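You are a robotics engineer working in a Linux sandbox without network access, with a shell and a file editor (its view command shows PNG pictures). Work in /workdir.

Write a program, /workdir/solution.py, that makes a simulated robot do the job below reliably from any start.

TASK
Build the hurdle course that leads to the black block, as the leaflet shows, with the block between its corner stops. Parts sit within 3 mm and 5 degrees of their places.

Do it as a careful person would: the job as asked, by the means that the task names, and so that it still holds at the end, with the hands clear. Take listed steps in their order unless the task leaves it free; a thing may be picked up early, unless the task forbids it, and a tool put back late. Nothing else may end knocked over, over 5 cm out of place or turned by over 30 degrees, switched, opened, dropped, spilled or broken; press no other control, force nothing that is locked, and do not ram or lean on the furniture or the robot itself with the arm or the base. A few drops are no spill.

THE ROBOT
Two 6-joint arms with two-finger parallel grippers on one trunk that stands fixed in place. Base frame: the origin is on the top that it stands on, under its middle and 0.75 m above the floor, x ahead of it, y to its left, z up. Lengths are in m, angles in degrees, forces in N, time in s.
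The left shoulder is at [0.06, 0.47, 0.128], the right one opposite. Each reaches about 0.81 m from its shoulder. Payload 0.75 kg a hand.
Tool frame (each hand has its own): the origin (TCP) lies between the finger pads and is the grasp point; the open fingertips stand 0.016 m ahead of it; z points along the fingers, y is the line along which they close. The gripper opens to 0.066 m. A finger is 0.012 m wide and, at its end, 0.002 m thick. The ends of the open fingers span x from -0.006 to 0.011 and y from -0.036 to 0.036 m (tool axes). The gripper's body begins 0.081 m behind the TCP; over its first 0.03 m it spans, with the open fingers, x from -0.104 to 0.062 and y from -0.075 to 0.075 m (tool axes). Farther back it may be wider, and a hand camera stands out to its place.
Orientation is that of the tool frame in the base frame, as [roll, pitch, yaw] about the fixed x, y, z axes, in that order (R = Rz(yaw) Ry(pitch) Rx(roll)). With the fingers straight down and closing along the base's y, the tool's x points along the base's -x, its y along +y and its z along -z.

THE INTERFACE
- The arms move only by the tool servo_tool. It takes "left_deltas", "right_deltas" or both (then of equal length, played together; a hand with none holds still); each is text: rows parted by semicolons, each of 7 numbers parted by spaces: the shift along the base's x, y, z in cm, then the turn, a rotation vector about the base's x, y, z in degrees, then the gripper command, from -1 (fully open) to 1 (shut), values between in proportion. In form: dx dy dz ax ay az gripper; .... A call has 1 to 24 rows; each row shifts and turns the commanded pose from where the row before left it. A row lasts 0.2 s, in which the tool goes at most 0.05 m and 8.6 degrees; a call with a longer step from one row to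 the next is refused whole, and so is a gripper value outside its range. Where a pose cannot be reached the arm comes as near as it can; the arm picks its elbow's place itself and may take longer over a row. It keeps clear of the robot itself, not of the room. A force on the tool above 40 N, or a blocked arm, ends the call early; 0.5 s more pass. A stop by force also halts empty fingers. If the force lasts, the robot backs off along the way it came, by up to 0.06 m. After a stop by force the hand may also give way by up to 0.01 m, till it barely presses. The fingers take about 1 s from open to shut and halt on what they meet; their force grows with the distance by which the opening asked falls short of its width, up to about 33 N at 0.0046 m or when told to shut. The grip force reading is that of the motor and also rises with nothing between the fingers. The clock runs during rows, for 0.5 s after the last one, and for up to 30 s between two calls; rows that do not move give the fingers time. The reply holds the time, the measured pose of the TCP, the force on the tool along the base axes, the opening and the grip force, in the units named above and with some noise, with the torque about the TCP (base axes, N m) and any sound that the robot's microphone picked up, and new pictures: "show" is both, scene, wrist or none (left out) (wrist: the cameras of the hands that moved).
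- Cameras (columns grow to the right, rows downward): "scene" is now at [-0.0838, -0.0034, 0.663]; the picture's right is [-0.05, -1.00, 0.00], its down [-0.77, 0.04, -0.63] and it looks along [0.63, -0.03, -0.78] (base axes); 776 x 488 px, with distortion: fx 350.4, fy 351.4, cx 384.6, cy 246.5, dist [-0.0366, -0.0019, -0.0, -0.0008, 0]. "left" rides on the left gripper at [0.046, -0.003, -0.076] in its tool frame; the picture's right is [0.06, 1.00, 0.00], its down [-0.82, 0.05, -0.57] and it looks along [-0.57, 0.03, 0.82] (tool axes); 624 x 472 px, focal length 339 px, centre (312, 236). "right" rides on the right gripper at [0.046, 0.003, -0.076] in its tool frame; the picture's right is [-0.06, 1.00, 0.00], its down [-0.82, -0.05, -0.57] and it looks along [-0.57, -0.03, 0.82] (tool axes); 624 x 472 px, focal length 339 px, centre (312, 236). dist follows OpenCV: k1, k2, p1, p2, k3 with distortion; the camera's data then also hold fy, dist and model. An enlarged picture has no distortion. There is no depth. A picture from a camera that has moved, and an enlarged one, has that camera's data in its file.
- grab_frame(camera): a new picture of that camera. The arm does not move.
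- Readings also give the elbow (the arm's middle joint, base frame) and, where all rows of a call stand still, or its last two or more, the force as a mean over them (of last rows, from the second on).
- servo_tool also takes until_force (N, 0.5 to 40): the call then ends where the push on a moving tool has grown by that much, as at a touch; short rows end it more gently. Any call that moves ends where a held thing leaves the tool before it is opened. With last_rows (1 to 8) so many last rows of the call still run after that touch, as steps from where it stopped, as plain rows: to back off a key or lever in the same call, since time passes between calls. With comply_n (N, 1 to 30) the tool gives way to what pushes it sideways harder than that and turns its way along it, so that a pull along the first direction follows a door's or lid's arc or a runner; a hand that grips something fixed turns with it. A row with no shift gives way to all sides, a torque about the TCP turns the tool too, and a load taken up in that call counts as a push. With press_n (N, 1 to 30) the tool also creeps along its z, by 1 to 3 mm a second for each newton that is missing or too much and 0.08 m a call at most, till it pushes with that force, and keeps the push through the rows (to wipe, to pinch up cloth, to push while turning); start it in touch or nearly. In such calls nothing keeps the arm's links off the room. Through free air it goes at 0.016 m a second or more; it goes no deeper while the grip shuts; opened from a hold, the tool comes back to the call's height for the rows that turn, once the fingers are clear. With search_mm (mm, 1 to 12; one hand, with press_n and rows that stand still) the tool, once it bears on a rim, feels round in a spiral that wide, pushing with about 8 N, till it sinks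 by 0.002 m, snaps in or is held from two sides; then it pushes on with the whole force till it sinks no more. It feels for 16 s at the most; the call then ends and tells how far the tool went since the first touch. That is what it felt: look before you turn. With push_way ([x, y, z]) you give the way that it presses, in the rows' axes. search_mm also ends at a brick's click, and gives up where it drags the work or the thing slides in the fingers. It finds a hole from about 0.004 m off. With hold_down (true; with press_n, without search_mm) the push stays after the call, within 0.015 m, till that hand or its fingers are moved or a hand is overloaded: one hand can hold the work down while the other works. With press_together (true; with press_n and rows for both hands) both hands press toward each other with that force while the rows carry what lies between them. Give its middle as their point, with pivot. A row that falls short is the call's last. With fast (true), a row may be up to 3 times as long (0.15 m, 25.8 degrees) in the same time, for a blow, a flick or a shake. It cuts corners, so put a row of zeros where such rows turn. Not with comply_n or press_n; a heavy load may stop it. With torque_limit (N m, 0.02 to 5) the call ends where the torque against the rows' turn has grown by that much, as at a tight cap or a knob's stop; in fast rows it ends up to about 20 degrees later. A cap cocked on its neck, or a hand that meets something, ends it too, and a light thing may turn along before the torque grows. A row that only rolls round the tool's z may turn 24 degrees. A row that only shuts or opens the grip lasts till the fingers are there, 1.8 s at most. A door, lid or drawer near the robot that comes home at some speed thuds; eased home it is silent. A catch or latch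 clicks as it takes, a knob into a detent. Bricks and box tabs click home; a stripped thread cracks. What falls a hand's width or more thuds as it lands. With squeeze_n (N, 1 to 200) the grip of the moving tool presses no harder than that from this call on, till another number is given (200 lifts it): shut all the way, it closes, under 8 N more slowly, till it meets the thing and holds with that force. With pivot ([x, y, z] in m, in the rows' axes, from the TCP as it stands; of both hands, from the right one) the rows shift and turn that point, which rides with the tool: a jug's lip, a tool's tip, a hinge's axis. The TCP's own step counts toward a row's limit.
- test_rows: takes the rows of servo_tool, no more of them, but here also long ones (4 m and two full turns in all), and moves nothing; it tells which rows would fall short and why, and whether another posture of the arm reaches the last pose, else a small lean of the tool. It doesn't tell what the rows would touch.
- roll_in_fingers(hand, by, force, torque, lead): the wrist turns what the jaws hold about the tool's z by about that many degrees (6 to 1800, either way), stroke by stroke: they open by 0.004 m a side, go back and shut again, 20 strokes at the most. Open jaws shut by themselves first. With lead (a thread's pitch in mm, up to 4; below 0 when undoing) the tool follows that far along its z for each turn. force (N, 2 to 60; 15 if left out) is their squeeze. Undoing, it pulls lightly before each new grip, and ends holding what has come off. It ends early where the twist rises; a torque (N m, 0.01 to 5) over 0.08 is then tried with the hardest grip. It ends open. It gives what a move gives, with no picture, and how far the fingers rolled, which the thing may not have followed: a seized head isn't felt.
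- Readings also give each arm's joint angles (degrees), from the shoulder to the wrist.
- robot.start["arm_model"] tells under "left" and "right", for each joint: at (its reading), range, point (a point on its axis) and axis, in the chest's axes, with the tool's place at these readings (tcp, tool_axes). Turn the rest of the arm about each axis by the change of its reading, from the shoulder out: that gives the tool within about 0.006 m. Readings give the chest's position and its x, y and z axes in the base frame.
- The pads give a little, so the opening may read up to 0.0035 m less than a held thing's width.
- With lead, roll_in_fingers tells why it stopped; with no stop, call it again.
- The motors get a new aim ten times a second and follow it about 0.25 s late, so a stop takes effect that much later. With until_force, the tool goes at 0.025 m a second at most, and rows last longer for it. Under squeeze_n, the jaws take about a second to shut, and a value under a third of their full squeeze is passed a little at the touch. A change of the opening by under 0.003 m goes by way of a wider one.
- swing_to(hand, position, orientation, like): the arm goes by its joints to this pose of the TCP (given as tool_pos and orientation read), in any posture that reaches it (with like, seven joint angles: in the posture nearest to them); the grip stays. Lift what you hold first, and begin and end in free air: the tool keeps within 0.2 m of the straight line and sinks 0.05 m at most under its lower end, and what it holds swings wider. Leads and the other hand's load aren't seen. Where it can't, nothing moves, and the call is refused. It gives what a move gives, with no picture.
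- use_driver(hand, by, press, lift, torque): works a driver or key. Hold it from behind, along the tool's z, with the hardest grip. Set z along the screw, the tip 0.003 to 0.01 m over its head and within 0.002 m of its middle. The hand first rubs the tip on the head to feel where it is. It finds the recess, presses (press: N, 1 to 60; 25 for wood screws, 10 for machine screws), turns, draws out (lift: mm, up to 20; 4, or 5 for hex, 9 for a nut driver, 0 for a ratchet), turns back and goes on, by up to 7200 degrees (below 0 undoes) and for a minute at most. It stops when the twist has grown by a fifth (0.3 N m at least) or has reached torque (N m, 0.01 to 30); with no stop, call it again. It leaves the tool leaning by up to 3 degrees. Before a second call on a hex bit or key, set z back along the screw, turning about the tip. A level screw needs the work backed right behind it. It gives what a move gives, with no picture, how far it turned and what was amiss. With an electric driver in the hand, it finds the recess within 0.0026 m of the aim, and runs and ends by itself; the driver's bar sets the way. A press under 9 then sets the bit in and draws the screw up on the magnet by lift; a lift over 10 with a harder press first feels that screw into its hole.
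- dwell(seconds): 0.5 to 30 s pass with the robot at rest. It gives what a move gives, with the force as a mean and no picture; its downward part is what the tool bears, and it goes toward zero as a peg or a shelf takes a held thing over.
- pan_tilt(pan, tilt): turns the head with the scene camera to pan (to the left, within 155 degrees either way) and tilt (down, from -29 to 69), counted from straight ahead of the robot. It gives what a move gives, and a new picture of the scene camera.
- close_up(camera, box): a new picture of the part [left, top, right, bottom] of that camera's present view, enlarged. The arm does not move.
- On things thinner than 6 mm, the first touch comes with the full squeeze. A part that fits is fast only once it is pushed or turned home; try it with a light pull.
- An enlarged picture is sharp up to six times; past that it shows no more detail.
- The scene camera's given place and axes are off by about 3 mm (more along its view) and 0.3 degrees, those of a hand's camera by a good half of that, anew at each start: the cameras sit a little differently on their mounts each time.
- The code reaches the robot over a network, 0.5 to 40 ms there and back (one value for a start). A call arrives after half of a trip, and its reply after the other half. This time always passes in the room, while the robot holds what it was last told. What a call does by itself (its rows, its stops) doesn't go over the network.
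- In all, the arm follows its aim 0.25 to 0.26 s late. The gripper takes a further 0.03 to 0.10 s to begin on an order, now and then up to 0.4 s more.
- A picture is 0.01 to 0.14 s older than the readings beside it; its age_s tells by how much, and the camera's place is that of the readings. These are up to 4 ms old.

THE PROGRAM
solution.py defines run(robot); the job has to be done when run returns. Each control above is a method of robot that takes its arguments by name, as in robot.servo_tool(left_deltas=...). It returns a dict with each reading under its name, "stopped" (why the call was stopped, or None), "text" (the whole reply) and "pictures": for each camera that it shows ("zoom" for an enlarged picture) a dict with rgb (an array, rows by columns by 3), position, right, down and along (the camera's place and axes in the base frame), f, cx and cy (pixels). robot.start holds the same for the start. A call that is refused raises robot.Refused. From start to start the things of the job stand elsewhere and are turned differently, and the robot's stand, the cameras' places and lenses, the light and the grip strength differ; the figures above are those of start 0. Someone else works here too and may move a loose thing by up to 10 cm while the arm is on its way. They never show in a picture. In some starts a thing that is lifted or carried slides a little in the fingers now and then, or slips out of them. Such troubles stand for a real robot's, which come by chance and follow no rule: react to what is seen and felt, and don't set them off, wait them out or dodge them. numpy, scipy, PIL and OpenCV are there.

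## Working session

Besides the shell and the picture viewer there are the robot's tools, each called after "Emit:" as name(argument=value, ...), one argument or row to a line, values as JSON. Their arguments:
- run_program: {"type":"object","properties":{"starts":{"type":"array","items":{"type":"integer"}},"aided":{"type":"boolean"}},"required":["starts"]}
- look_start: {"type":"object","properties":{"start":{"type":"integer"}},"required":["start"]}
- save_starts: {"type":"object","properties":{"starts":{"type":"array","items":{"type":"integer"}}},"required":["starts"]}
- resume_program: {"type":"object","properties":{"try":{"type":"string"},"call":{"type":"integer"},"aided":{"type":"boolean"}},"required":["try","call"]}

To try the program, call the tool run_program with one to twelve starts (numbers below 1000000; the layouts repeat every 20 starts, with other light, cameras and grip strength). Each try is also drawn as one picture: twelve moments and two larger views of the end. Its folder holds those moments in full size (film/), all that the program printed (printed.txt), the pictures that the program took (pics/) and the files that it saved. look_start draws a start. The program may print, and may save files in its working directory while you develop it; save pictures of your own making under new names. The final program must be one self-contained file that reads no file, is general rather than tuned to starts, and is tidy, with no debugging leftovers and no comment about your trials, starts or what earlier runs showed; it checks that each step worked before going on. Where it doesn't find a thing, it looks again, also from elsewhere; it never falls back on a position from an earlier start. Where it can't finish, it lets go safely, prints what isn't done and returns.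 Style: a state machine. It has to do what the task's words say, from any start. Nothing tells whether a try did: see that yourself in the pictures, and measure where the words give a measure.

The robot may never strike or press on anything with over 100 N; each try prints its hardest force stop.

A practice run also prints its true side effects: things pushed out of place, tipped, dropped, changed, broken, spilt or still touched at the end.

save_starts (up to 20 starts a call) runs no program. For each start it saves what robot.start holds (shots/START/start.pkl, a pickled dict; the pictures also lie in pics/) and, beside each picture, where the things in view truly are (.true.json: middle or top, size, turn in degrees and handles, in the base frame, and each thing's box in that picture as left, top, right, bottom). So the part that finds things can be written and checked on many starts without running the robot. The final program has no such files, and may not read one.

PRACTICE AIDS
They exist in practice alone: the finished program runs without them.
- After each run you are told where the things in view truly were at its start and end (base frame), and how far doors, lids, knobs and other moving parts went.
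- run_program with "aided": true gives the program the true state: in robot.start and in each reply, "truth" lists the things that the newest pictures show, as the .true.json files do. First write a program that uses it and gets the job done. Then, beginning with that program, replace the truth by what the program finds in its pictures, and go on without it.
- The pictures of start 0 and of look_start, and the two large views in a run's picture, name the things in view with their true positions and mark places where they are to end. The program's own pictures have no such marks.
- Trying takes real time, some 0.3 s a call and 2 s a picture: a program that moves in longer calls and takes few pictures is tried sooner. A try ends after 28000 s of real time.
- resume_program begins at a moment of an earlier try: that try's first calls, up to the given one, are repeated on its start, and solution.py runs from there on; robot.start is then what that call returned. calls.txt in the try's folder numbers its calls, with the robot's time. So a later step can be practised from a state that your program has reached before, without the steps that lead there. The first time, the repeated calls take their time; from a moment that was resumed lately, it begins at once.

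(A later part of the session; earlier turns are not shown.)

```bash
cd /workdir; cat src/c_vision.py
```

```text
# ---------------------------------------------------------------- pictures

HUES = {'orange': (20, 8.5, 0.50), 'yellow': (48, 8, 0.55), 'green': (118, 38, 0.26),
        'blue': (220, 18, 0.36), 'purple': (272, 28, 0.22), 'red': (3, 11, 0.40),
        'crimson': (-4, 16, 0.45), 'wood': (34, 12, 0.19)}


def sample(image, pixels):
    """Bilinear samples of an image at pixels (..., 2); zero outside it."""
    flat = pixels.reshape(-1, 2).astype(np.float32)
    padded = np.vstack([flat, np.zeros((-len(flat) % 1024, 2), np.float32)]).reshape(-1, 1024, 2)
    values = cv2.remap(image, padded, None, cv2.INTER_LINEAR, borderMode=cv2.BORDER_CONSTANT)
    return values.reshape((-1,) + image.shape[2:])[:len(flat)].reshape(pixels.shape[:-1] + image.shape[2:])


def ramp(values, middle, width):
    return np.clip((values - middle) / width + 0.5, 0, 1)


def told_pose(picture):
    """The camera's pose as the robot tells it."""
    u, _, v = np.linalg.svd(np.stack([picture['right'], picture['down'], picture['along']], 1))
    return pose(picture['position'], u @ v)


def white_of(picture):
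    """The colour that the table cloth has in a picture."""
    pixels = picture['rgb'].reshape(-1, 3).astype(np.float32)
    pale = pixels[(pixels.max(1) > 70) & (pixels.max(1) < 252) & (pixels.min(1) > 0.62 * pixels.max(1))]
    if len(pale) < 500:
        return np.full(3, 180.0)
    return np.median(pale / pale.mean(1, keepdims=True), 0) * np.percentile(pale.mean(1), 90)


def enlarged(robot, camera, picture, frame, point, half_width):
    """A new picture of what lies within half_width (m) of a point, for a camera at a pose with a picture's lens."""
    size = np.array(picture['rgb'].shape[1::-1])
    local = apply(inverse(frame), point)
    depth = max(local[2], 0.03)
    flat = local[:2] / depth
    first, second = picture.get('dist', (0, 0))[:2]
    middle = flat * (1 + first * (flat @ flat) + second * (flat @ flat) ** 2) * picture['f'] + (picture['cx'], picture['cy'])
    half = size * np.clip(half_width * picture['f'] / depth / size[1], 1 / 12, 0.499)
    middle = np.clip(middle, half, size - half)
    return robot.close_up(camera=camera, box=[round(value) for value in (*(middle - half), *(middle + half))])['pictures']['zoom']


class View:
    """A picture without distortion, with the camera's pose and the solids that hide things in it."""

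    def __init__(self, picture, frame, white, screens=(), slack=0.2 * MM):
        self.rgb = cv2.GaussianBlur(picture['rgb'].astype(np.float32), (0, 0), 0.8) / np.float32(white)
        self.focal, self.middle = picture['f'], np.array([picture['cx'], picture['cy']]) - 0.5
        self.frame, self.screens, self.slack = frame, list(screens), slack
        self.height, self.width = self.rgb.shape[:2]
        self.maps = {}

    @cached_property
    def grey(self):
        return self.rgb.mean(2)

    def behind(self, screens):
        """The same view with more solids that hide things."""
        view = copy.copy(self)
        view.screens = self.screens + screens
        return view

    @property
    def eye(self):
        return self.frame[:3, 3]

    def pixels_of(self, local):
        return local[..., :2] / np.maximum(local[..., 2:], 1e-3) * self.focal + self.middle

    def project(self, points):
        return self.pixels_of(apply(inverse(self.frame), points))

    def ground(self, pixels, height):
        """The points at a height that the pixels show."""
        flat = (np.asarray(pixels, float) - self.middle) / self.focal
        rays = np.concatenate([flat, np.ones_like(flat[..., :1])], -1) @ self.frame[:3, :3].T
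        return self.eye + rays * ((height - self.eye[2]) / np.minimum(rays[..., 2:], -1e-3))

    def scale_at(self, point):
        """Pixels to the metre at a point."""
        return self.focal / max((point - self.eye) @ self.frame[:3, 2], 0.02)

    def shows(self, points, border=3, margin=1.0 * MM):
        """Which points lie in the picture and not behind a screen."""
        local = apply(inverse(self.frame), points)
        pixels = self.pixels_of(local)
        seen = (local[:, 2] > 0.015) & (pixels > border).all(1)
        seen &= (pixels < np.array([self.width, self.height]) - 1 - border).all(1)
        lengths = np.linalg.norm(points - self.eye, axis=1)
        rays = (points - self.eye) / lengths[:, None]
        for solid, frame in self.screens:
            centre = apply(frame, solid.centre) - self.eye
            if (centre @ centre - (rays @ centre) ** 2 < (solid.size + margin) ** 2).any():
                into = inverse(frame)
                entry = solid.pierced(apply(into, self.eye), apply(into, points), margin)
                seen &= (1 - entry) * lengths < 2.5 * MM
        return seen

    def colour(self, name):
        """How surely each pixel has the named colour, 0 to 1."""
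        if name not in self.maps:
            if 'hsv' not in self.maps:
                self.maps['hsv'] = cv2.cvtColor(self.rgb, cv2.COLOR_RGB2HSV)
            hue, saturation, value = cv2.split(self.maps['hsv'])
            if name == 'black':
                sure = ramp(-value, -0.36, 0.14) * ramp(-saturation * value, -0.075, 0.04)
            elif name == 'paper':
                sure = cv2.morphologyEx(ramp(value, 0.42, 0.15) * ramp(-saturation, -0.2, 0.1),
                                        cv2.MORPH_CLOSE, np.ones((41, 41), np.uint8))
            else:
                middle, spread, least = HUES[name]
                sure = ramp(-abs((hue - middle + 180) % 360 - 180), -spread, spread * 0.5)
                sure = sure * ramp(saturation, least, 0.14) * ramp(saturation * value, 0.045, 0.03)
            self.maps[name] = sure.astype(np.float32)
        return self.maps[name]


def across(view, points, outward):
    """Pixels of points and the unit directions in the picture that lead outward from them."""
    pixels = view.project(points)
    along = view.project(points + np.cross(outward, unit(points - view.eye)) * 1e-4) - pixels
    normals = unit(along[:, ::-1] * [-1, 1])
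    out = view.project(points + outward * 1e-4) - pixels
    return pixels, normals * np.sign((normals * out).sum(1))[:, None]


def profiles(image, pixels, normals, offsets):
    lines = pixels[:, None] + normals[:, None] * offsets[..., None]
    sideways = (normals[:, ::-1] * [-1, 1])[:, None]
    return sum(sample(image, lines + sideways * k) for k in (-1, 0, 1)) / 3


def summit(values, index):
    """The fraction of a step by which each row's peak lies beside its index."""
    rows = np.arange(len(values))
    before, at, after = values[rows, index - 1], values[rows, index], values[rows, index + 1]
    return np.clip(0.5 * (before - after) / np.minimum(before - 2 * at + after, -1e-9), -1, 1)


def colour_edges(view, colour, pixels, normals, reach):
    """Offsets along the normals to where a colour ends, and which of them were found."""
    band = int(np.clip(reach / 3, 3, 8))
    steps = np.arange(-np.ceil(reach) - band, np.ceil(reach) + band + 1)
    sums = np.cumsum(profiles(view.colour(colour), pixels, normals, steps[None]), 1)
    inside = (sums[:, band:-band] - sums[:, :-2 * band]) / band
    drop = inside - (sums[:, 2 * band:] - sums[:, band:-band]) / band
    places = steps[band:-band] + 0.5
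    best = (drop * np.exp(-0.5 * (places / reach) ** 2)).argmax(1)
    found = drop[np.arange(len(best)), best] > 0.4
    fine = places[best][:, None] + np.arange(-4, 4.1, 0.5)
    colours = profiles(view.rgb, pixels, normals, fine)
    contrast = np.linalg.norm(colours[:, 4:] - colours[:, :-4], axis=2)
    peak = contrast[:, 1:-1].argmax(1) + 1
    offsets = fine[np.arange(len(peak)), peak + 2] + 0.5 * summit(contrast, peak)
    ends = pixels + normals * offsets[:, None]
    found &= (ends > 5).all(1) & (ends < np.array([view.width, view.height]) - 6).all(1)
    return offsets, found


def pixel_gradients(view, points, normals):
    """How many pixels each point moves along its normal for a metre's shift in the outer frame."""
    local = apply(inverse(view.frame), points)
    slope = np.c_[normals, -(normals * local[:, :2]).sum(1) / local[:, 2]] * (view.focal / local[:, 2:])
    return slope @ view.frame[:3, :3].T


# ---------------------------------------------------------------- fitting a part's outline

@dataclass
class Fit:
    """A fitted pose; for each view, how many outline points should show and how many of them lie on an edge."""
    frame: np.ndarray
    counts: np.ndarray
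    hits: np.ndarray

    @property
    def match(self):
        return self.hits.sum() / max(self.counts.sum(), 1)

    @property
    def matches(self):
        return self.hits / np.maximum(self.counts, 1)


def outline_evidence(shape, frame, view, reach):
    """Outline points of the posed shape that a view shows, and the edges found near them."""
    points, outward = shape.outline(apply(inverse(frame), view.eye), max(1.2 * MM, shape.size / 25))
    placed = apply(frame, points)
    seen = view.shows(placed, border=6)
    if seen.sum() < 4:
        return None
    points, placed = points[seen], placed[seen]
    pixels, normals = across(view, placed, outward[seen] @ frame[:3, :3].T)
    scale = view.focal / apply(inverse(view.frame), placed)[:, 2]
    offsets, found = colour_edges(view, shape.colour, pixels, normals, max(reach * np.median(scale), 2))
    return points, pixels + normals * offsets[:, None], normals, scale, found


def fit_part(shape, guess, views, sigma, reaches=(4, 3, 2, 1.2, 0.8, 0.6)):
    """Fits a shape's pose to its outline in the views; sigma is the doubt about the guess."""
    frame, doubt = guess, np.diag(np.square(sigma))
    if shape.axis is not None:
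        twist = np.r_[guess[:3, shape.axis], 0, 0, 0]
        twist = np.outer(twist, twist)
        doubt = (np.eye(6) - twist) @ doubt @ (np.eye(6) - twist) + twist * shape.twist ** 2
    stiffness = np.linalg.inv(doubt)
    hits, counts = np.zeros((2, len(views)), int)
    for reach in np.array(reaches) * MM:
        evidence = [(view, outline_evidence(shape, frame, view, reach)) for view in views]
        for _ in range(3):
            normal, pull = stiffness.copy(), stiffness @ difference(frame, guess, shape.centre)
            for number, (view, seen) in enumerate(evidence):
                if seen is None:
                    hits[number] = counts[number] = 0
                    continue
                points, ends, normals, scale, found = seen
                placed = apply(frame, points)
                gap = ((ends - view.project(placed)) * normals).sum(1) / scale
                slope = pixel_gradients(view, placed, normals) / scale[:, None]
                rows = np.c_[np.cross(placed - apply(frame, shape.centre), slope), slope, normals]
                trust = np.where(found, 1 / (1 + (gap / (0.35 * reach)) ** 2), 0)
                trust *= min(1.0, 30 / len(gap)) / (0.15 * MM) ** 2
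                square, side = rows.T @ (rows * trust[:, None]), rows.T @ (trust * gap)
                loose = square[:6, 6:] @ np.linalg.inv(square[6:, 6:] + np.eye(2) / view.slack ** 2)
                normal += square[:6, :6] - loose @ square[6:, :6]
                pull += side[:6] - loose @ side[6:]
                hits[number], counts[number] = (found & (abs(gap) < 0.55 * MM + view.slack)).sum(), len(gap)
            frame = nudged(frame, np.linalg.solve(normal, pull), shape.centre)
    return Fit(frame, counts, hits)


def silhouette(shape, frame, view, zoom=1.0, origin=(0, 0), size=None):
    """The mask of the posed shape's coloured pieces, in a window of the view."""
    mask = np.zeros(size or (view.height, view.width), np.uint8)
    for solid, corners in zip(shape.solids, shape.corners):
        if solid.coloured:
            pixels = np.clip((view.project(apply(frame, corners)) - origin) * zoom, -4000, 4000)
            cv2.fillConvexPoly(mask, cv2.convexHull((pixels * 16).astype(np.int32)), 1, shift=4)
    return mask


def match_silhouettes(shape, view, frames, mask, wander):
    """Slides each posed silhouette over a colour mask; gives (score, moved pose), best first."""
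    centre = apply(frames[0], shape.centre)
    scale = view.scale_at(centre)
    zoom = min(1.0, 1 / (scale * max(0.7 * MM, shape.size / 40)))
    half = int(shape.size * 1.25 * scale * zoom) + 4
    spare = int(wander * scale * zoom) + 1
    middle = view.project(centre)
    warp = np.c_[np.eye(2) * zoom, half + spare - middle * zoom]
    window = cv2.warpAffine(cv2.GaussianBlur(mask, (0, 0), 0.4 / zoom), warp, (2 * (half + spare) + 1,) * 2)
    scored = []
    for frame in frames:
        point = apply(frame, shape.centre)
        body = silhouette(shape, frame, view, zoom, view.project(point) - half / zoom, (2 * half + 1,) * 2)
        halo = cv2.dilate(body, np.ones((7, 7), np.uint8))
        inside = cv2.matchTemplate(window, body.astype(np.float32), cv2.TM_CCORR)
        around = cv2.matchTemplate(window, halo.astype(np.float32), cv2.TM_CCORR)
        _, score, _, place = cv2.minMaxLoc(inside / (body.sum() + 1.5 * (around - inside) + 1))
        there = view.ground(middle + (np.array(place) - spare) / zoom, point[2])
        scored.append((score, shifted(frame, there - point)))
    return sorted(scored, key=lambda entry: -entry[0])


# ---------------------------------------------------------------- the plate as a gauge

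def plate_marks():
    """Edge points of the plate's holes and print, their outward directions and their mark's number."""
    square = np.array([(-1, -1), (1, -1), (1, 1), (-1, 1)])
    polygons = [np.array(hole) + square * HOLE_HALF for hole in HOLES]
    polygons += [np.array([0, 121.47 - 14.02 * k]) + square * [1.08, 3.94] for k in range(13)]
    polygons += [np.array([(6.66, -59.8), (-6.66, -59.8), (0, -73.56)])]
    points, outward, numbers = [], [], []
    for number, polygon in enumerate(polygons):
        for start, end in zip(polygon, np.roll(polygon, -1, 0)):
            length = np.linalg.norm(end - start)
            for share in (0.2, 0.4, 0.6, 0.8) if length > 10 else (0.3, 0.7) if length > 5 else (0.5,):
                points.append([*(start + (end - start) * share) * MM, PLATE_TOP])
                outward.append([(end - start)[1] / length, (start - end)[0] / length, 0])
                numbers.append(number)
    return np.array(points), np.array(outward), np.array(numbers)


MARK_POINTS, MARK_OUTWARD, MARK_NUMBERS = plate_marks()


def mark_edges(view, plate, reach):
    """The plate's mark points that a view shows, with the dark-to-light edges found near them."""
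    points = apply(plate, MARK_POINTS)
    pixels = view.project(points)
    along = view.project(points + np.cross(UP, MARK_OUTWARD) @ plate[:3, :3].T * 1e-4) - pixels
    normals = unit(along[:, ::-1] * [-1, 1])
    normals *= np.sign((normals * (view.project(points + MARK_OUTWARD @ plate[:3, :3].T * 1e-4)
                                   - pixels)).sum(1))[:, None]
    steps = np.arange(-reach - 2, reach + 2.01, 0.5)
    grey = profiles(view.grey, pixels, normals, steps[None])
    rise, places = grey[:, 4:] - grey[:, :-4], steps[2:-2]
    best = (rise * np.exp(-0.5 * (places / reach) ** 2))[:, 1:-1].argmax(1) + 1
    rows = np.arange(len(best))
    found = rise[rows, best] > np.maximum(0.12 * grey[rows, best + 4], 0.03)
    found &= rise[rows, best] >= np.maximum(rise[rows, best - 1], rise[rows, best + 1])
    seen = view.shows(points, border=reach + 3, margin=1.5 * MM)
    ends = pixels + normals * (places[best] + 0.5 * summit(rise, best))[:, None]
    return seen, seen & found, ends, normals


@dataclass
class Sighting:
    """A camera pose measured on the plate; weight is the inverse covariance of its difference()."""
    frame: np.ndarray
    weight: np.ndarray
    count: int
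    match: float


def sight_plate(views, plate, sigma, reaches=(8, 5, 3, 2, 2)):
    """Measures the pose of a camera from its views of the plate. The views keep their old pose."""
    prior = frame = views[0].frame
    stiffness = np.diag(1 / np.square(sigma))
    points = apply(plate, MARK_POINTS)
    for reach in reaches:
        for view in views:
            view.frame = frame
        evidence = [mark_edges(view, plate, reach) for view in views]
        for _ in range(3):
            weight, pull, count = np.zeros((6, 6)), np.zeros(6), 0
            for view, (_, found, ends, normals) in zip(views, evidence):
                view.frame = frame
                gap = ((ends - view.project(points)) * normals).sum(1)[found]
                slope = -pixel_gradients(view, points[found], normals[found])
                rows = np.c_[np.cross(points[found] - view.eye, slope), slope]
                trust = 1 / (1 + (gap / (0.25 * reach)) ** 2) / 0.6 ** 2
                weight += rows.T @ (rows * trust[:, None])
                pull += rows.T @ (trust * gap)
                count += int((abs(gap) < 1).sum())
            frame = nudged(frame, np.linalg.solve(weight + stiffness,
                                                  pull + stiffness @ difference(frame, prior)))
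    for view in views:
        view.frame = prior
    return Sighting(frame, weight, count, count / max(sum(seen.sum() for seen, *_ in evidence), 1))


def darkness(view, width):
    """How much darker than its surroundings each pixel is, for marks under width pixels wide."""
    around = cv2.morphologyEx(view.grey, cv2.MORPH_CLOSE, np.ones((width, width), np.uint8))
    return (np.clip((around - view.grey) / (around + 0.03) - 0.1, 0, 0.3) * (around > 0.22)).astype(np.float32)


def mark_probes():
    """Points in and just outside the plate's marks, with weights that reward dark marks."""
    points = np.vstack([MARK_POINTS - MARK_OUTWARD * np.where(MARK_NUMBERS < len(HOLES), 2.5, 1)[:, None] * MM,
                        MARK_POINTS + MARK_OUTWARD * 4.5 * MM])
    return points[::2], np.repeat([1.0, -1.0], len(MARK_POINTS))[::2]


def search_camera(view, plate, sigma, rng):
    """A rough camera pose, near the view's, that puts the plate's marks on dark spots."""
    probes, weights = mark_probes()
    local = apply(inverse(view.frame), apply(plate, probes))
    dark = darkness(view, 45)
    steps = rng.normal(size=(4000, 6)) * sigma
    for stage, blur in enumerate((4, 3, 2, 1.5, 1)):
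        moved = local @ spin(steps[:, :3]).transpose(0, 2, 1) + steps[:, None, 3:]
        scores = sample(cv2.GaussianBlur(dark, (0, 0), blur), view.pixels_of(moved)) @ weights
        best = steps[np.argsort(-scores)[:25]]
        steps = np.vstack([best, np.repeat(best, 40, 0) + rng.normal(size=(1000, 6)) * sigma * 0.3 * 0.7 ** stage])
    return view.frame @ inverse(pose(best[0, 3:], spin(best[0, :3])))
```

```bash
cd /workdir; cat src/d_arm.py
```

```text
# ---------------------------------------------------------------- the arms

SHOULDERS = {'left': (0.06, 0.47, 0.128), 'right': (0.06, -0.47, 0.128)}
JOINT_SIGNS = {'left': np.array([-1, 1, 1, -1, 1, -1]), 'right': np.ones(6)}
UPPER_ARM, FOREARM, HAND = np.array([0.05955, 0, 0.3]), 0.3, 0.1997
REACH = 0.585
LINK = block_solid((-50, -50, -40), (65, 50, 345))
JOINT_LOW = np.array([-150, -98, 33, -115, 15, -170]) * DEG
JOINT_HIGH = np.array([150, 66, 168, 115, 121, 170]) * DEG
TYPICAL_LOAD = np.array([1, 7, 3.5, 0.3, 0.3, 0.05])
JOINT_SAG = np.array([0, -1.2, -0.35, -0.27, -0.24, -0.1]) * DEG
JOINT_FRICTION = np.array([0.12, 1.0, 0.37, 0.13, 0.2, 0.2]) * DEG
JOINT_STILL = np.array([0.02, 0.02, 0.025, 0.06, 0.06, 0.15]) * DEG
MODEL_DOUBT = np.r_[np.full(6, 2 * DEG), np.array([0.01, 1, 1, 0.4, 0.4, 0.1]) * DEG,
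                    np.full(3, 0.3 * DEG), np.full(3, 5 * MM), np.full(3, 0.2 * DEG), np.full(3, 1.5 * MM)]
MODEL_NOISE = np.r_[np.full(3, 0.08 * DEG), np.full(3, 0.3 * MM)]
FAST, SLOW, GENTLE = 32 * MM, 10 * MM, 3.5 * MM


def spins(axis, angles):
    i, j = (axis + 1) % 3, (axis + 2) % 3
    result = np.zeros(np.shape(angles) + (3, 3))
    result[..., axis, axis] = 1
    result[..., i, i] = result[..., j, j] = np.cos(angles)
    result[..., j, i] = np.sin(angles)
    result[..., i, j] = -np.sin(angles)
    return result


def links_of(joints):
    """The elbow, the wrist and the rotation after each joint, from the shoulder."""
    rotations = list(itertools.accumulate((spins(axis, joints[..., k]) for k, axis in enumerate((2, 1, 1, 2, 1, 2))),
                                          np.matmul))
    elbow = rotations[1] @ UPPER_ARM
    return elbow, elbow + rotations[2][..., 2] * FOREARM, rotations


def tool_of(joints):
    _, wrist, rotations = links_of(joints)
    frames = np.zeros(joints.shape[:-1] + (4, 4))
    frames[..., :3, :3], frames[..., :3, 3], frames[..., 3, 3] = rotations[5], wrist + rotations[5][..., 2] * HAND, 1
    return frames


def joints_of(frames):
    """Joint angles for tool poses counted from the shoulder; out of reach the arm is stretched."""
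    wrist = frames[..., :3, 3] - HAND * frames[..., :3, 2]
    upper, offset = np.linalg.norm(UPPER_ARM), np.arctan2(UPPER_ARM[0], UPPER_ARM[2])
    bend = np.arccos(np.clip(((wrist ** 2).sum(-1) - upper ** 2 - FOREARM ** 2) / (2 * upper * FOREARM), -1, 1))
    waist = np.arctan2(wrist[..., 1], wrist[..., 0])
    shoulder = (np.arctan2(np.hypot(wrist[..., 0], wrist[..., 1]), wrist[..., 2]) - offset
                - np.arctan2(FOREARM * np.sin(bend), upper + FOREARM * np.cos(bend)))
    rest = np.swapaxes(spins(2, waist) @ spins(1, shoulder + bend + offset), -1, -2) @ frames[..., :3, :3]
    return np.stack([waist, shoulder, bend + offset, np.arctan2(rest[..., 1, 2], rest[..., 0, 2]),
                     np.arccos(np.clip(rest[..., 2, 2], -1, 1)), np.arctan2(rest[..., 2, 1], -rest[..., 2, 0])], -1)


def within_limits(joints):
    return ((joints > JOINT_LOW) & (joints < JOINT_HIGH)).all(-1)


def load_of(joints):
    """The torque of the arm's weight on each joint, as a share of a typical one."""
    elbow, wrist, rotations = links_of(joints)
    forward, hand = rotations[2][..., 2], rotations[5]
    masses = [(0.8, elbow * 0.7), (0.35, elbow + forward * 0.1), (0.45, elbow + forward * 0.24),
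              (0.12, wrist + hand[..., 2] * 0.045), (0.6, wrist + hand @ (-0.015, 0, 0.085))]
    hinges = [(0 * elbow, rotations[0][..., 1]), (elbow, rotations[0][..., 1]), (wrist, forward),
              (wrist, rotations[3][..., 1]), (wrist, hand[..., 2])]
    torques = [sum((axis * np.cross(centre - point, -9.81 * mass * UP)).sum(-1) for mass, centre in masses[k:])
               for k, (point, axis) in enumerate(hinges)]
    return np.stack([0 * torques[0]] + torques, -1) / TYPICAL_LOAD


def read_pose(reply, side):
    return pose(reply[f'{side}_tool_pos'], Rotation.from_euler('xyz', reply[f'{side}_orientation'], True).as_matrix())


def subdivided(path, stride, swing=6.5 * DEG):
    """The joint path, without its first point, in steps that move the tool by a stride at the most."""
    path = np.asarray(path)
    dense = np.vstack([np.linspace(a, b, 12, endpoint=False) for a, b in zip(path, path[1:])] + [path[-1:]])
    tools = tool_of(dense)
    turned = np.arccos(np.clip(((tools[1:, :3, :3] * tools[:-1, :3, :3]).sum((1, 2)) - 1) / 2, -1, 1))
    effort = np.maximum(np.linalg.norm(np.diff(tools[:, :3, 3], axis=0), axis=1) / stride,
                        np.maximum(turned, abs(np.diff(dense, axis=0)).max(1)) / swing)
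    done = np.r_[0, np.cumsum(effort + 1e-9)]
    wanted = np.linspace(0, done[-1], int(done[-1]) + 2)[1:]
    return np.stack([np.interp(wanted, done, column) for column in dense.T], 1)


class Interrupted(Exception):
    """A move ended early or somewhere else than it should."""


class Arm:
    """One arm. Its joints are the true angles, which a calibration derives from the readings."""

    def __init__(self, robot, side):
        self.robot, self.side, self.shoulder = robot, side, pose(SHOULDERS[side])
        self.errors, self.sightings = np.zeros(len(MODEL_DOUBT)), []
        self.doubt = np.diag(MODEL_DOUBT ** 2)
        self.told_mount = inverse(read_pose(robot.start, side)) @ told_pose(robot.start['pictures'][side])
        self.white = white_of(robot.start['pictures'][side])
        self.grip, self.way, self.trims = -1.0, np.zeros(6), np.zeros((2, 6))
        self.command, self.synced = None, False
        self.note(robot.start)

    def note(self, reply):
        self.reading = joints_of(inverse(self.shoulder) @ read_pose(reply, self.side))
        self.opening = reply[f'{self.side}_gripper_width']
        return reply

    def look(self, point=None, half_width=None, screens=()):
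        """A view of the hand's camera, enlarged round a point if one is given; the hand is among its screens."""
        if point is None:
            picture = self.robot.grab_frame(camera=self.side)['pictures'][self.side]
        else:
            picture = enlarged(self.robot, self.side, self.robot.start['pictures'][self.side],
                               self.tool @ self.mount, point, half_width)
        self.reading = joints_of(inverse(self.shoulder) @ told_pose(picture) @ inverse(self.told_mount))
        return View(picture, self.tool @ self.mount, self.white, hand_solids(self.tool, self.opening)[:2] + list(screens))

    # ---- the calibrated model

    def cameras_at(self, readings, errors):
        joints = readings + errors[:6] + errors[6:12] * load_of(readings)
        return nudged(self.shoulder, errors[12:18]) @ tool_of(joints) @ nudged(self.told_mount, errors[18:])

    @property
    def base(self):
        return nudged(self.shoulder, self.errors[12:18])

    @property
    def mount(self):
        return nudged(self.told_mount, self.errors[18:])

    @property
    def joints(self):
        return self.reading + self.errors[:6] + self.errors[6:12] * load_of(self.reading)

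    @property
    def tool(self):
        return self.tools_at(self.joints)

    def tools_at(self, joints):
        return self.base @ tool_of(joints)

    def forearm_points(self, joints):
        """Points along the underside of the forearm."""
        elbow, wrist, _ = links_of(joints)
        middle = apply(self.base, elbow[:, None] + (wrist - elbow)[:, None] * np.linspace(0, 1.1, 16)[:, None])
        return np.hstack([middle + offset for offset in np.array([(0, 0, -45), (25, 25, -35), (25, -25, -35),
                                                                  (-25, 25, -35), (-25, -25, -35)]) * MM])

    def link_solids(self, into):
        """The upper arm and the forearm as they stand, in the frame into which a pose leads."""
        elbow, _, rotations = links_of(self.joints)
        return [(LINK, into @ self.base @ frame) for frame in (pose(rotation=rotations[1]), pose(elbow, rotations[2]))]

    def solve(self, tools):
        return joints_of(inverse(self.base) @ tools)

    def camera_slopes(self, readings):
        """The cameras at some readings, and how they move with each error of the model."""
        cameras = self.cameras_at(readings, self.errors)
        moved = np.array([self.cameras_at(readings, self.errors + step) for step in np.eye(len(self.errors)) * 1e-6])
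        skew = moved[..., :3, :3] @ np.swapaxes(cameras[:, :3, :3], 1, 2)
        steps = np.concatenate([skew[..., (2, 0, 1), (1, 2, 0)], moved[..., :3, 3] - cameras[:, :3, 3]], -1)
        return cameras, steps.transpose(1, 2, 0) / 1e-6

    def camera_doubt(self):
        slope = self.camera_slopes(self.reading[None])[1][0]
        return np.sqrt(np.diag(slope @ self.doubt @ slope.T) + MODEL_NOISE ** 2)

    def learn(self, sighting):
        """Refits the model with one more measured camera pose."""
        spread = np.linalg.inv(sighting.weight + np.eye(6)) + np.diag(MODEL_NOISE ** 2)
        self.sightings.append((self.reading, sighting.frame, np.linalg.inv(spread)))
        readings, frames, weights = (np.array(column) for column in zip(*self.sightings))
        for _ in range(4):
            cameras, slopes = self.camera_slopes(readings)
            gaps = np.array([difference(camera, frame) for camera, frame in zip(cameras, frames)])
            trust = 1 / np.maximum(1, np.einsum('ni,nij,nj->n', gaps, weights, gaps) / 20) ** 0.5
            weighted = np.swapaxes(slopes, 1, 2) @ weights * trust[:, None, None]
            self.doubt = np.linalg.inv((weighted @ slopes).sum(0) + np.diag(MODEL_DOUBT ** -2))
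            self.errors = self.errors + self.doubt @ ((weighted @ gaps[..., None]).sum(0)[:, 0]
                                                      - self.errors / MODEL_DOUBT ** 2)

    # ---- moving

    def swing(self, tool):
        """Goes by the robot's own path to a pose as it reads, after which the command is known."""
        angles = np.insert(joints_of(inverse(self.shoulder) @ tool) * JOINT_SIGNS[self.side], 2, 0) / DEG
        reply = self.note(self.robot.swing_to(
            hand=self.side, position=tool[:3, 3].tolist(), like=angles.tolist(),
            orientation=Rotation.from_matrix(tool[:3, :3]).as_euler('xyz', degrees=True).tolist()))
        if reply['stopped']:
            self.command = None
            raise Interrupted(reply['stopped'])
        self.command, self.way, self.synced = tool, np.zeros(6), True

    def lag(self, readings, way):
        """By how much the command has to lead joints that move the given way."""
        return JOINT_SAG * load_of(readings) + JOINT_FRICTION * way + np.where(way > 0, self.trims[1], self.trims[0])

    def send(self, commands):
        """Plays commanded tool poses, one to a row."""
        rows, last, self.command = [], self.command, None
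        for command in commands:
            step = difference(last, command)
            count = int(max(np.linalg.norm(step[:3]) / (8.3 * DEG), np.linalg.norm(step[3:]) / 0.048)) + 1
            row = (*step[3:] * 100 / count, *step[:3] / DEG / count, self.grip)
            rows += [' '.join(f'{value:.4f}' for value in row)] * count
            last = command
        for first in range(0, len(rows), 24):
            reply = self.note(self.robot.servo_tool(**{f'{self.side}_deltas': ';'.join(rows[first:first + 24])}))
            if reply['stopped']:
                raise Interrupted(reply['stopped'])
        self.command = last

    def follow(self, legs, stride, free=True):
        """Moves along legs of joint angles, pausing at the corners and leading each joint by its friction."""
        start, mark, aims = self.joints, self.reading, []
        for leg in legs:
            joints = subdivided([start, *np.atleast_2d(leg)], stride)
            readings = joints - self.errors[:6] - self.errors[6:12] * load_of(joints - self.errors[:6])
            before = readings[0] - joints[0] + start
            for reading in readings:
                moved = abs(reading - mark) > JOINT_STILL
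                way, mark = np.where(moved, np.sign(reading - mark), self.way), np.where(moved, reading, mark)
                if (way != self.way)[:3].any() and (stride < FAST or reading is readings[0] or not aims):
                    aims.append(before + self.lag(before, way))
                self.way, before = way, reading
                aims.append(reading + self.lag(reading, way))
            aims.append(aims[-1])
            start = joints[-1]
        self.send(self.shoulder @ tool_of(np.array(aims)))
        short = before - self.reading
        if free:
            if np.linalg.norm(self.tool[:3, 3] - self.tools_at(start)[:3, 3]) > 15 * MM or abs(short).max() > 4 * DEG:
                self.command = None
                raise Interrupted('the arm did not get there')
            self.trims[(self.way > 0).astype(int), range(6)] += 0.6 * np.clip(short, -0.6 * DEG, 0.6 * DEG)

    def line_to(self, tool):
        """Joint angles along the straight way from the present tool pose to another."""
        start = self.tool
        step = difference(start, tool)
        shares = np.linspace(0, 1, int(np.linalg.norm(step[3:]) / (8 * MM)) + 2)[1:]
        joints = self.solve(np.array([nudged(start, step * share) for share in shares]))
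        if abs(np.diff(np.vstack([self.joints, joints]), axis=0)).max() > 60 * DEG:
            raise Interrupted('no straight way')
        return joints

    def glide(self, tool, stride=SLOW, free=True):
        self.follow([self.line_to(tool)], stride, free)

    def settle(self, tool, tolerances, point=(0, 0, 0)):
        """Corrects until a point of the tool is within the tolerances (sideways, in height) of where it belongs."""
        for _ in range(3):
            miss = difference(self.tool, tool, point)
            if np.hypot(*miss[3:5]) < tolerances[0] and abs(miss[5]) < tolerances[1] and abs(miss[:3]).max() < DEG:
                break
            self.glide(tool)

    def set_opening(self, opening):
        self.grip = float(np.clip(1 - 2 * opening / OPEN, -1, 1))
        self.send([self.command] * 2)

    def regain(self):
        """After a move that ended early, takes the command to be what would hold the arm where it is."""
        self.command, self.synced = self.shoulder @ tool_of(self.reading + self.lag(self.reading, self.way)), False

    def back_off(self, shift):
        """Shifts the command as it stands, which leaves the arm free of whatever it pressed on."""
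        before = self.reading
        self.send([shifted(self.command, shift * share) for share in np.linspace(0.2, 1, 5)])
        self.way = np.where(abs(self.reading - before) > JOINT_STILL, np.sign(self.reading - before), self.way)
        if not self.synced:
            self.regain()
```

```bash
cd /workdir; cat src/e_world.py
```

```text
# ---------------------------------------------------------------- what stands on the table

SEATED_DOUBT = np.r_[0.05, 0.05, 0.1, 0.003, 0.003, 0.003]
HELD_DOUBT = np.r_[0.7 * DEG, 4 * DEG, 0.7 * DEG, 2 * MM, 0.8 * MM, 2 * MM]


@dataclass(eq=False)
class Part:
    """A part that has been found, with the head camera's close view of it."""
    kind: Kind
    frame: np.ndarray
    view: View = None

    @property
    def centre(self):
        return apply(self.frame, self.kind.shape.centre)

    @property
    def solids(self):
        return [(solid, self.frame) for solid in self.kind.shape.solids]


def sits_in(goal, frame):
    """Whether a measured pose is that of a goal. What seems to lie a little under its seat rests on it."""
    shape, twins = goal.kind.shape, goal.frame @ np.array(goal.kind.symmetries)
    gap = apply(frame, shape.centre) - apply(goal.frame, shape.centre)
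    gap[2] -= np.clip(gap[2], -2.5 * MM, 0)
    if np.linalg.norm(gap) > 2.3 * MM:
        return False
    if shape.axis is None:
        return min(np.linalg.norm(spin_between(twin, frame)) for twin in twins) < 4.5 * DEG
    return min(angle_between(frame[:3, shape.axis], twin[:3, shape.axis]) for twin in twins) < 4.5 * DEG


class Relief:
    """A height map of the obstacles, widened by a few margins, on a grid of millimetres."""
    CORNER, CELLS = np.array([-0.3, -1.0]), (1200, 2000)
    MARGINS = np.array([0, 1.5, 3, 6, 12]) * MM
    OVERHEAD = np.array([0.8, 1.2, 1.6, 9]) * MM
    LEVEL = 0.1 * MM

    def __init__(self, solids):
        self.heights = np.zeros(self.CELLS, np.uint16)
        for solid, frame in solids:
            self.draw(solid, frame)
        self.maps = [self.heights]
        for radius in (2, 1, 3, 6):
            disc = np.uint8(np.hypot(*np.mgrid[-radius:radius + 1, -radius:radius + 1]) < radius + 0.2)
            self.maps.append(cv2.dilate(self.maps[-1], disc if radius > 1 else np.ones((3, 3), np.uint8)))

    def draw(self, solid, frame):
        corners = (apply(frame, solid.points)[:, :2] - self.CORNER) / MM
        low = np.clip(corners.min(0) - 3, 0, self.CELLS).astype(int)
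        high = np.clip(corners.max(0) + 4, 0, self.CELLS).astype(int)
        x, y = (np.arange(low[k], high[k], dtype=np.float32) * MM + self.CORNER[k] for k in (0, 1))
        top, bottom = np.full((len(x), len(y)), 6.0, np.float32), np.full((len(x), len(y)), -6.0, np.float32)
        for a, b, c, d in solid.planes @ inverse(frame):
            level = (solid.radius * 0.7 - d - a * x[:, None] - b * y) / (c if abs(c) > 1e-6 else 1e-6)
            if c > -1e-6:
                top = np.minimum(top, level)
            else:
                bottom = np.maximum(bottom, level)
        window = self.heights[low[0]:high[0], low[1]:high[1]]
        np.maximum(window, (np.where(top > bottom, top, 0).clip(0) / self.LEVEL + 0.5).astype(np.uint16), out=window)

    def cells(self, points):
        cells = ((points[..., :2] - self.CORNER.astype(np.float32)) / np.float32(MM) + 0.5).astype(np.int32)
        return cells[..., 0].clip(0, self.CELLS[0] - 1) * self.CELLS[1] + cells[..., 1].clip(0, self.CELLS[1] - 1)

    def heights_under(self, points):
        return self.maps[2].ravel()[self.cells(points)] * self.LEVEL

    def room_of(self, points):
        """The widest margin that each set of points (sets, points, 3) keeps; zero if it touches."""
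        levels = np.full(len(points), len(self.OVERHEAD))
        cells, heights = self.cells(points).ravel(), points[..., 2].ravel()
        near = np.arange(len(cells))
        for level in reversed(range(len(self.OVERHEAD))):
            near = near[heights[near] < self.maps[level + 1].ravel()[cells[near]] * self.LEVEL + self.OVERHEAD[level]]
            levels[near // points.shape[1]] = level
        return self.MARGINS[levels]

    def room(self, frames, cloud):
        frames = frames.astype(np.float32)
        return self.room_of(cloud.astype(np.float32) @ np.swapaxes(frames[:, :3, :3], 1, 2) + frames[:, None, :3, 3])


def resting_doubt(kind, frame, height=4 * MM):
    """How far a guessed pose of a loose part may be off; upright parts stand straight."""
    tilt = 0.04 if kind is BAR else 0.005 if frame[2, 2] > 0.995 else 0.12
    return np.r_[tilt, tilt, 0.2, 0.01, 0.01, height]


def best_fit(kind, views, guesses):
    """The guess that fits best after refining, judged by its outline and by its silhouette in the first view."""
    def merit(fit):
        return fit.match + match_silhouettes(kind.shape, views[0], [fit.frame], views[0].colour(kind.shape.colour), 0)[0][0]
    return max((fit_part(kind.shape, guess, views, resting_doubt(kind, guess)) for guess in guesses), key=merit)


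def fit_held(kind, held, views):
    """The pose of a part between the fingers, where it may have slid or swung; a cone's turn only shows at its peg."""
    def best_of(guesses, sigma):
        fits = [fit_part(kind.shape, guess, views, sigma) for guess in guesses]
        return max(fits, key=lambda fit: fit.match * fit.hits.sum() ** 0.3)

    fit = best_of([held], HELD_DOUBT)
    if fit.match < 0.6:
        guesses = [nudged(held, np.r_[0, tilt * DEG, 0, x * MM, 0, z * MM], inverse(held)[:3, 3])
                   for tilt in (-14, 0, 14) for x in (-7, 0, 7) for z in (-6, 0, 6, 12)]
        fit = best_of([fit.frame] + guesses, HELD_DOUBT * (1, 2, 1, 2, 1, 2))
    if kind is CONE:
        fit = best_of([fit.frame @ turn(2, twist * DEG) for twist in (0, 15, -15, 30, -30, 45)], HELD_DOUBT / 2)
    return fit


class World:
    """The plate, the fixtures and the parts, as the head camera finds them."""
    RANGE = 0.66
    ROBOT = [(Solid(np.vstack([round_points([(0, 65)], 12), round_points([(450, 40)], 12) - (0.08, 0, 0)])), pose((0.01, 0, 0)))]
    ROBOT += [(Solid(round_points([(0, 112), (25, 112), (135, 60)], 12)), pose((x, y, 0))) for x, y, _ in SHOULDERS.values()]

    def __init__(self, robot):
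        self.robot = robot
        self.plate = self.picture = self.camera = self.white = None
        self.floors, self.fixtures, self.parts, self.goals = [], [], [], []

    def solids(self, without=None):
        return self.floors + self.fixtures + [entry for part in self.parts if part is not without for entry in part.solids]

    def floor_under(self, points):
        """The height of the table, board or plate under each point, or of the socket or notch there."""
        heights = np.zeros(len(points))
        for solid, frame in self.floors:
            local = apply(inverse(frame), points)[:, :2]
            inside = (abs(local - solid.centre[:2]) < np.ptp(solid.points[:, :2], axis=0) / 2 - MM).all(1)
            depth = 3 * MM if solid in RACKS else 0 if solid.size > 0.1 else HOLDER_DEPTH
            heights[inside] = np.maximum(heights[inside], solid.points[:, 2].max() - depth)
        return heights

    def settled(self, shape, frame, way=UP):
        """The pose moved along a direction until the shape rests on what is under it."""
        for _ in range(3):
            points = apply(frame, shape.cloud)
            frame = shifted(frame, -way / way[2] * (points[:, 2] - self.floor_under(points)).min())
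        return frame

    # ---- pictures of the head camera

    def look_at(self, point, half_width, screens=()):
        picture = enlarged(self.robot, 'scene', self.picture, self.camera, point, half_width)
        return View(picture, self.camera, self.white, screens, 1.2 * MM)

    def overview(self):
        """The head camera's whole view without distortion, with sharper enlargements of the table set in."""
        picture, scale = self.picture, 2.3
        plain = self.robot.grab_frame(camera='scene')['pictures']['scene']['rgb']
        lens = np.array([[picture['f'], 0, picture['cx'] - 0.5], [0, picture['fy'], picture['cy'] - 0.5], [0, 0, 1]])
        focal, size = picture['f'] * scale, (np.array(plain.shape[1::-1]) * scale).astype(int)
        ideal = np.array([[focal, 0, size[0] / 2 - 0.5], [0, focal, size[1] / 2 - 0.5], [0, 0, 1]])
        grid = cv2.initUndistortRectifyMap(lens, np.array(picture['dist'], float), None, ideal, tuple(size), cv2.CV_32FC1)
        whole = View({'rgb': cv2.remap(plain, *grid, cv2.INTER_LINEAR), 'f': focal, 'cx': size[0] / 2, 'cy': size[1] / 2},
                     self.camera, self.white)
        for y in (0.42, -0.42, 0.0):
            tile = self.look_at(np.array([0.35, y, 0]), 0.235)
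            ratio = focal / tile.focal
            warp = np.c_[np.eye(2) * ratio, whole.middle - tile.middle * ratio]
            cv2.warpAffine(tile.rgb, warp, tuple(size), whole.rgb, cv2.INTER_LINEAR, cv2.BORDER_TRANSPARENT)
        return whole

    # ---- the things that stay

    def turn_head(self, pan, tilt):
        """Turns the head and calibrates its camera on the plate; False if it doesn't see the plate."""
        self.picture = self.robot.pan_tilt(pan=pan, tilt=tilt)['pictures']['scene']
        self.camera, self.white = told_pose(self.picture), white_of(self.picture)
        camera = self.find_plate(self.overview())
        if camera is not None:
            self.camera = camera
        return camera is not None

    def find_plate(self, view):
        """Finds the plate by its marks; gives the head camera's pose as they show it, or None."""
        cell = 2 * MM
        ground = np.moveaxis(np.mgrid[-0.1:0.8:cell, -0.7:0.7:cell, PLATE_TOP:1], 0, -1)[:, :, 0]
        dark = cv2.GaussianBlur(sample(darkness(view, 25), view.project(ground)), (0, 0), 0.8)
        probes, weights = mark_probes()
        found = []
        for yaw in np.arange(0, 360, 2) * DEG:
            stencil = np.zeros((181, 181), np.float32)
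            np.add.at(stencil, tuple(np.round(apply(turn(2, yaw), probes)[:, :2] / cell + 90).astype(int).T), weights)
            _, score, _, (column, row) = cv2.minMaxLoc(cv2.matchTemplate(dark, stencil, cv2.TM_CCORR))
            found.append((score, pose((*ground[row + 90, column + 90, :2], 0)) @ turn(2, yaw)))
        plate = max(found, key=lambda entry: entry[0])[1]
        views = [self.look_at(apply(plate, (0, y, PLATE_TOP)), 0.1) for y in (-0.085, 0.085)]
        sighting = sight_plate(views, plate, np.r_[np.full(3, 0.03), np.full(3, 0.02)], (14, 10, 6, 4, 2, 2))
        if sighting.match < (0.35 if self.goals else 0.6) or sighting.count < 80:
            return None
        seen = self.camera @ inverse(sighting.frame) @ plate
        self.plate = pose((*seen[:2, 3], 0)) @ turn(2, np.arctan2(seen[1, 0], seen[0, 0]))
        self.goals = course_goals(self.plate)
        return self.plate @ inverse(plate) @ sighting.frame

    def plate_stays(self, view):
        """Whether the plate's marks show where they are expected."""
        seen, found, ends, normals = mark_edges(view.behind(self.solids()[1:]), self.plate, 3)
        gaps = abs(((ends - view.project(apply(self.plate, MARK_POINTS))) * normals).sum(1))
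        return (found & (gaps < 1.2)).sum() >= 0.4 * seen.sum()

    def find_upright(self, shape, view, mask, area, yaws):
        """The best place for a big upright thing within an area (low x, high x, low y, high y) of the plate's frame."""
        seeds = [self.plate @ pose((x, y, 0)) for x in np.arange(*area[:2], 0.08) for y in np.arange(*area[2:], 0.08)]
        found = [(0.0, None)]
        for seed in seeds:
            if sample(mask, view.project(apply(seed, shape.cloud[::7]))).mean() > 0.3:
                found.append(match_silhouettes(shape, view, [seed @ turn(2, yaw * DEG) for yaw in yaws], mask, 0.06)[0])
        score, frame = max(found, key=lambda entry: entry[0])
        if score < 0.45:
            return None
        frame = match_silhouettes(shape, view, [frame @ turn(2, yaw * DEG) for yaw in range(-6, 7, 2)], mask, 0.02)[0][1]
        return fit_part(shape, frame, [view], np.r_[1e-4, 1e-4, 0.05, 0.01, 0.01, 1e-5], (12, 8, 5, 3, 2)).frame

    def find_fixtures(self, view):
        """Finds the kit boards with their holders, and the things that stand at the back."""
        self.floors, self.fixtures = [(PLATE.solids[0], self.plate)], list(self.ROBOT)
        view = view.behind(self.floors)
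        filled = cv2.morphologyEx(view.colour('wood'), cv2.MORPH_CLOSE, np.ones((35, 35), np.uint8))

        def blackness(fittings, frame):
            return sum(sample(view.colour('black'), view.project(apply(frame, (solid.points + solid.centre) / 2))).mean()
                       - 0.3 for solid in fittings)

        for side in (-1, 1):
            board = self.find_upright(BOARD, view, filled, (-0.12, 0.17, *sorted((side * 0.2, side * 0.5))), range(-45, 45, 9))
            if board is None:
                continue
            fittings, board = max(itertools.product(BOARD_FITTINGS, board @ quarter_turns(4)), key=lambda entry: blackness(*entry))
            self.floors += [(solid, board) for solid in BOARD.solids + fittings]
            filled *= 1 - silhouette(BOARD, board, view)
        for shape, mask, yaws in ((CARTON, filled, (-12, 0, 12)), (LEAFLET, view.colour('paper'), (-12, 0, 12)),
                                  (BOTTLE, view.colour('crimson'), (0,))):
            frame = self.find_upright(shape, view, mask, (0.12, 0.45, -0.65, 0.65), yaws)
            if frame is not None:
                self.fixtures += [(solid, frame) for solid in shape.solids]

    # ---- the parts

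    def lying_guesses(self, kind, view, point):
        """All resting poses of a kind that put its centre where a view shows a point."""
        pixel, guesses = view.project(point), []
        floor = self.floor_under(view.ground(pixel, 0.02)[None])[0]
        for frame in kind.resting_turns:
            centre = apply(frame, kind.shape.centre)
            guesses.append(shifted(frame, view.ground(pixel, floor + centre[2] - kind.shape.lowest(frame)) - centre))
        return guesses

    def identify(self, kind, view, point, wander):
        """The part of a kind that a view shows near a point, or None."""
        shape = kind.shape
        ranked = match_silhouettes(shape, view, self.lying_guesses(kind, view, point), view.colour(shape.colour), wander)
        if ranked[0][0] < 0.3:
            return None
        way = unit(view.eye - point)
        fit = best_fit(kind, [view], [self.settled(shape, frame, way) for _, frame in ranked[:10]])
        if fit.match < 0.42 or fit.hits.sum() < 15:
            return None
        return Part(kind, self.settled(shape, fit.frame, way), view)

    def remeasure(self, part, view):
        """Refines a part's pose with a close view from the hand; False if that doesn't show the part."""
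        kind, shape = part.kind, part.kind.shape
        fit = fit_part(shape, part.frame, [view], resting_doubt(kind, part.frame, 1.5 * MM), (6, 4, 3, 2, 1.2, 0.8, 0.6))
        if fit.match < 0.8:
            other = self.identify(kind, view, part.centre, 0.02)
            if other:
                other = fit_part(shape, other.frame, [view], resting_doubt(kind, other.frame, 1.5 * MM))
                fit = other if other.match > fit.match + 0.08 else fit
        if fit.match < 0.45 or fit.hits.sum() < 20:
            return False
        if part.view is not None:
            both = fit_part(shape, fit.frame, [view, part.view], resting_doubt(kind, fit.frame, 1.5 * MM))
            fit = both if both.matches[0] > fit.match - 0.1 and both.matches[1] > 0.5 else fit
        part.frame = fit.frame
        return True

    def unexplained(self, kind, view):
        """Points of the kind's colour in a view, with their extent, that no known thing accounts for; biggest first."""
        shape = kind.shape
        known = np.zeros((view.height, view.width), np.uint8)
        for part in self.parts:
            if part.kind is kind:
                known |= silhouette(shape, part.frame, view)
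        mask = view.colour(shape.colour) * (1 - cv2.dilate(known, np.ones((7, 7), np.uint8)))
        thin = np.ones((13, 13) if kind is BLOCK else (3, 3), np.uint8)
        _, _, boxes, middles = cv2.connectedComponentsWithStats(cv2.morphologyEx(np.uint8(mask > 0.5), cv2.MORPH_OPEN, thin))
        spots = []
        for box, middle in sorted(zip(boxes[1:], middles[1:]), key=lambda entry: -entry[0][4]):
            point = view.ground(middle, 0.02)
            scale = view.scale_at(point)
            least = 0.0025 if kind is BLOCK else 0.00006
            if least < box[4] / scale ** 2 < 0.03 and np.linalg.norm(point - self.plate[:3, 3]) < self.RANGE:
                spots.append((point, max(box[2:4]) / scale))
        return mask, spots

    def find_part(self, kind, view, look_at):
        """Finds one more part of a kind in a wide view, takes a close look at it and adds it."""
        mask, spots = self.unexplained(kind, view)
        view = view.behind(self.fixtures)
        for point, extent in spots:
            wander = kind.shape.size if kind is BAR else max(extent / 2, 0.01)
            score, frame = match_silhouettes(kind.shape, view, self.lying_guesses(kind, view, point), mask, wander)[0]
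            centre = apply(frame, kind.shape.centre)
            if score > 0.3 and view.shows(apply(frame, kind.shape.cloud)).mean() > 0.3:
                close = look_at(centre, kind.shape.size * 1.2, self.solids())
                for part in self.parts:
                    if part.kind is kind:
                        close.colour(kind.shape.colour)[silhouette(kind.shape, part.frame, close) > 0] = 0
                part = self.identify(kind, close, centre, 0.012)
                if part:
                    self.parts.append(part)
                    return True
        return False

    def coverage(self, part, view):
        """The share of a part's visible bulk that has its colour in a view (None if it is hidden)."""
        shape = part.kind.shape
        points = np.vstack([solid.centre + (solid.points - solid.centre) * share for share in (0.3, 0.6)
                            for solid in shape.solids if solid.coloured and solid is not PEG])
        points = apply(part.frame, points)
        seen = view.behind(self.fixtures + [entry for other in self.parts if other is not part
                                            for entry in other.solids]).shows(points)
        return sample(view.colour(shape.colour), view.project(points[seen])).mean() if seen.mean() > 0.2 else None

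    def find_seated(self, goal, view, look_at):
        """Adds the part that sits in or close to a goal, if a wide view shows one there."""
        part, shape = Part(goal.kind, goal.frame), goal.kind.shape
        if (self.coverage(part, view) or 0) > 0.6:
            close = look_at(part.centre, shape.size * 1.2, self.solids())
            fit = fit_part(shape, goal.frame, [close], np.r_[0.02, 0.02, 0.1, 0.004, 0.004, 0.0005])
            if fit.match > 0.55:
                self.parts.append(Part(goal.kind, goal.frame if sits_in(goal, fit.frame) else fit.frame, close))

    def gather(self, view, look_at):
        """Looks in a wide view for the parts that are missing; look_at takes a close view with the same camera."""
        for kind in sorted(KINDS, key=lambda kind: -kind.shape.size * (kind is not BAR)):
            for goal in self.goals:
                if goal.kind is kind and self.missing(kind) and not self.part_in(goal):
                    self.find_seated(goal, view, look_at)
            while self.missing(kind) and self.find_part(kind, view, look_at):
                pass

    def survey(self):
        """With the head camera: forgets the parts that are gone and looks for all that are missing."""
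        view = self.overview()
        gone = [part for part in self.parts for share in [self.coverage(part, view)] if share is not None and share < 0.6]
        self.parts = [part for part in self.parts if part not in gone]
        moved = not self.plate_stays(view) and self.find_plate(view) is not None
        if moved or len(gone) > 1 or not self.floors:
            self.find_fixtures(view)
        self.gather(view, self.look_at)

    # ---- the state of the course

    def missing(self, kind):
        return sum(part.kind is kind for part in self.parts) < kind.count

    def part_in(self, goal):
        """The known part that sits in a goal, or None."""
        return next((part for part in self.parts if part.kind is goal.kind and sits_in(goal, part.frame)), None)

    def open_goals(self):
        """The goals of the leaflet's first unfinished step."""
        left = [goal for goal in self.goals if not self.part_in(goal)]
        return [goal for goal in left if goal.step == left[0].step]

    def loose_parts(self, kinds=KINDS):
        seated = [self.part_in(goal) for goal in self.goals]
        return [part for part in self.parts if part.kind in kinds and part not in seated]
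```

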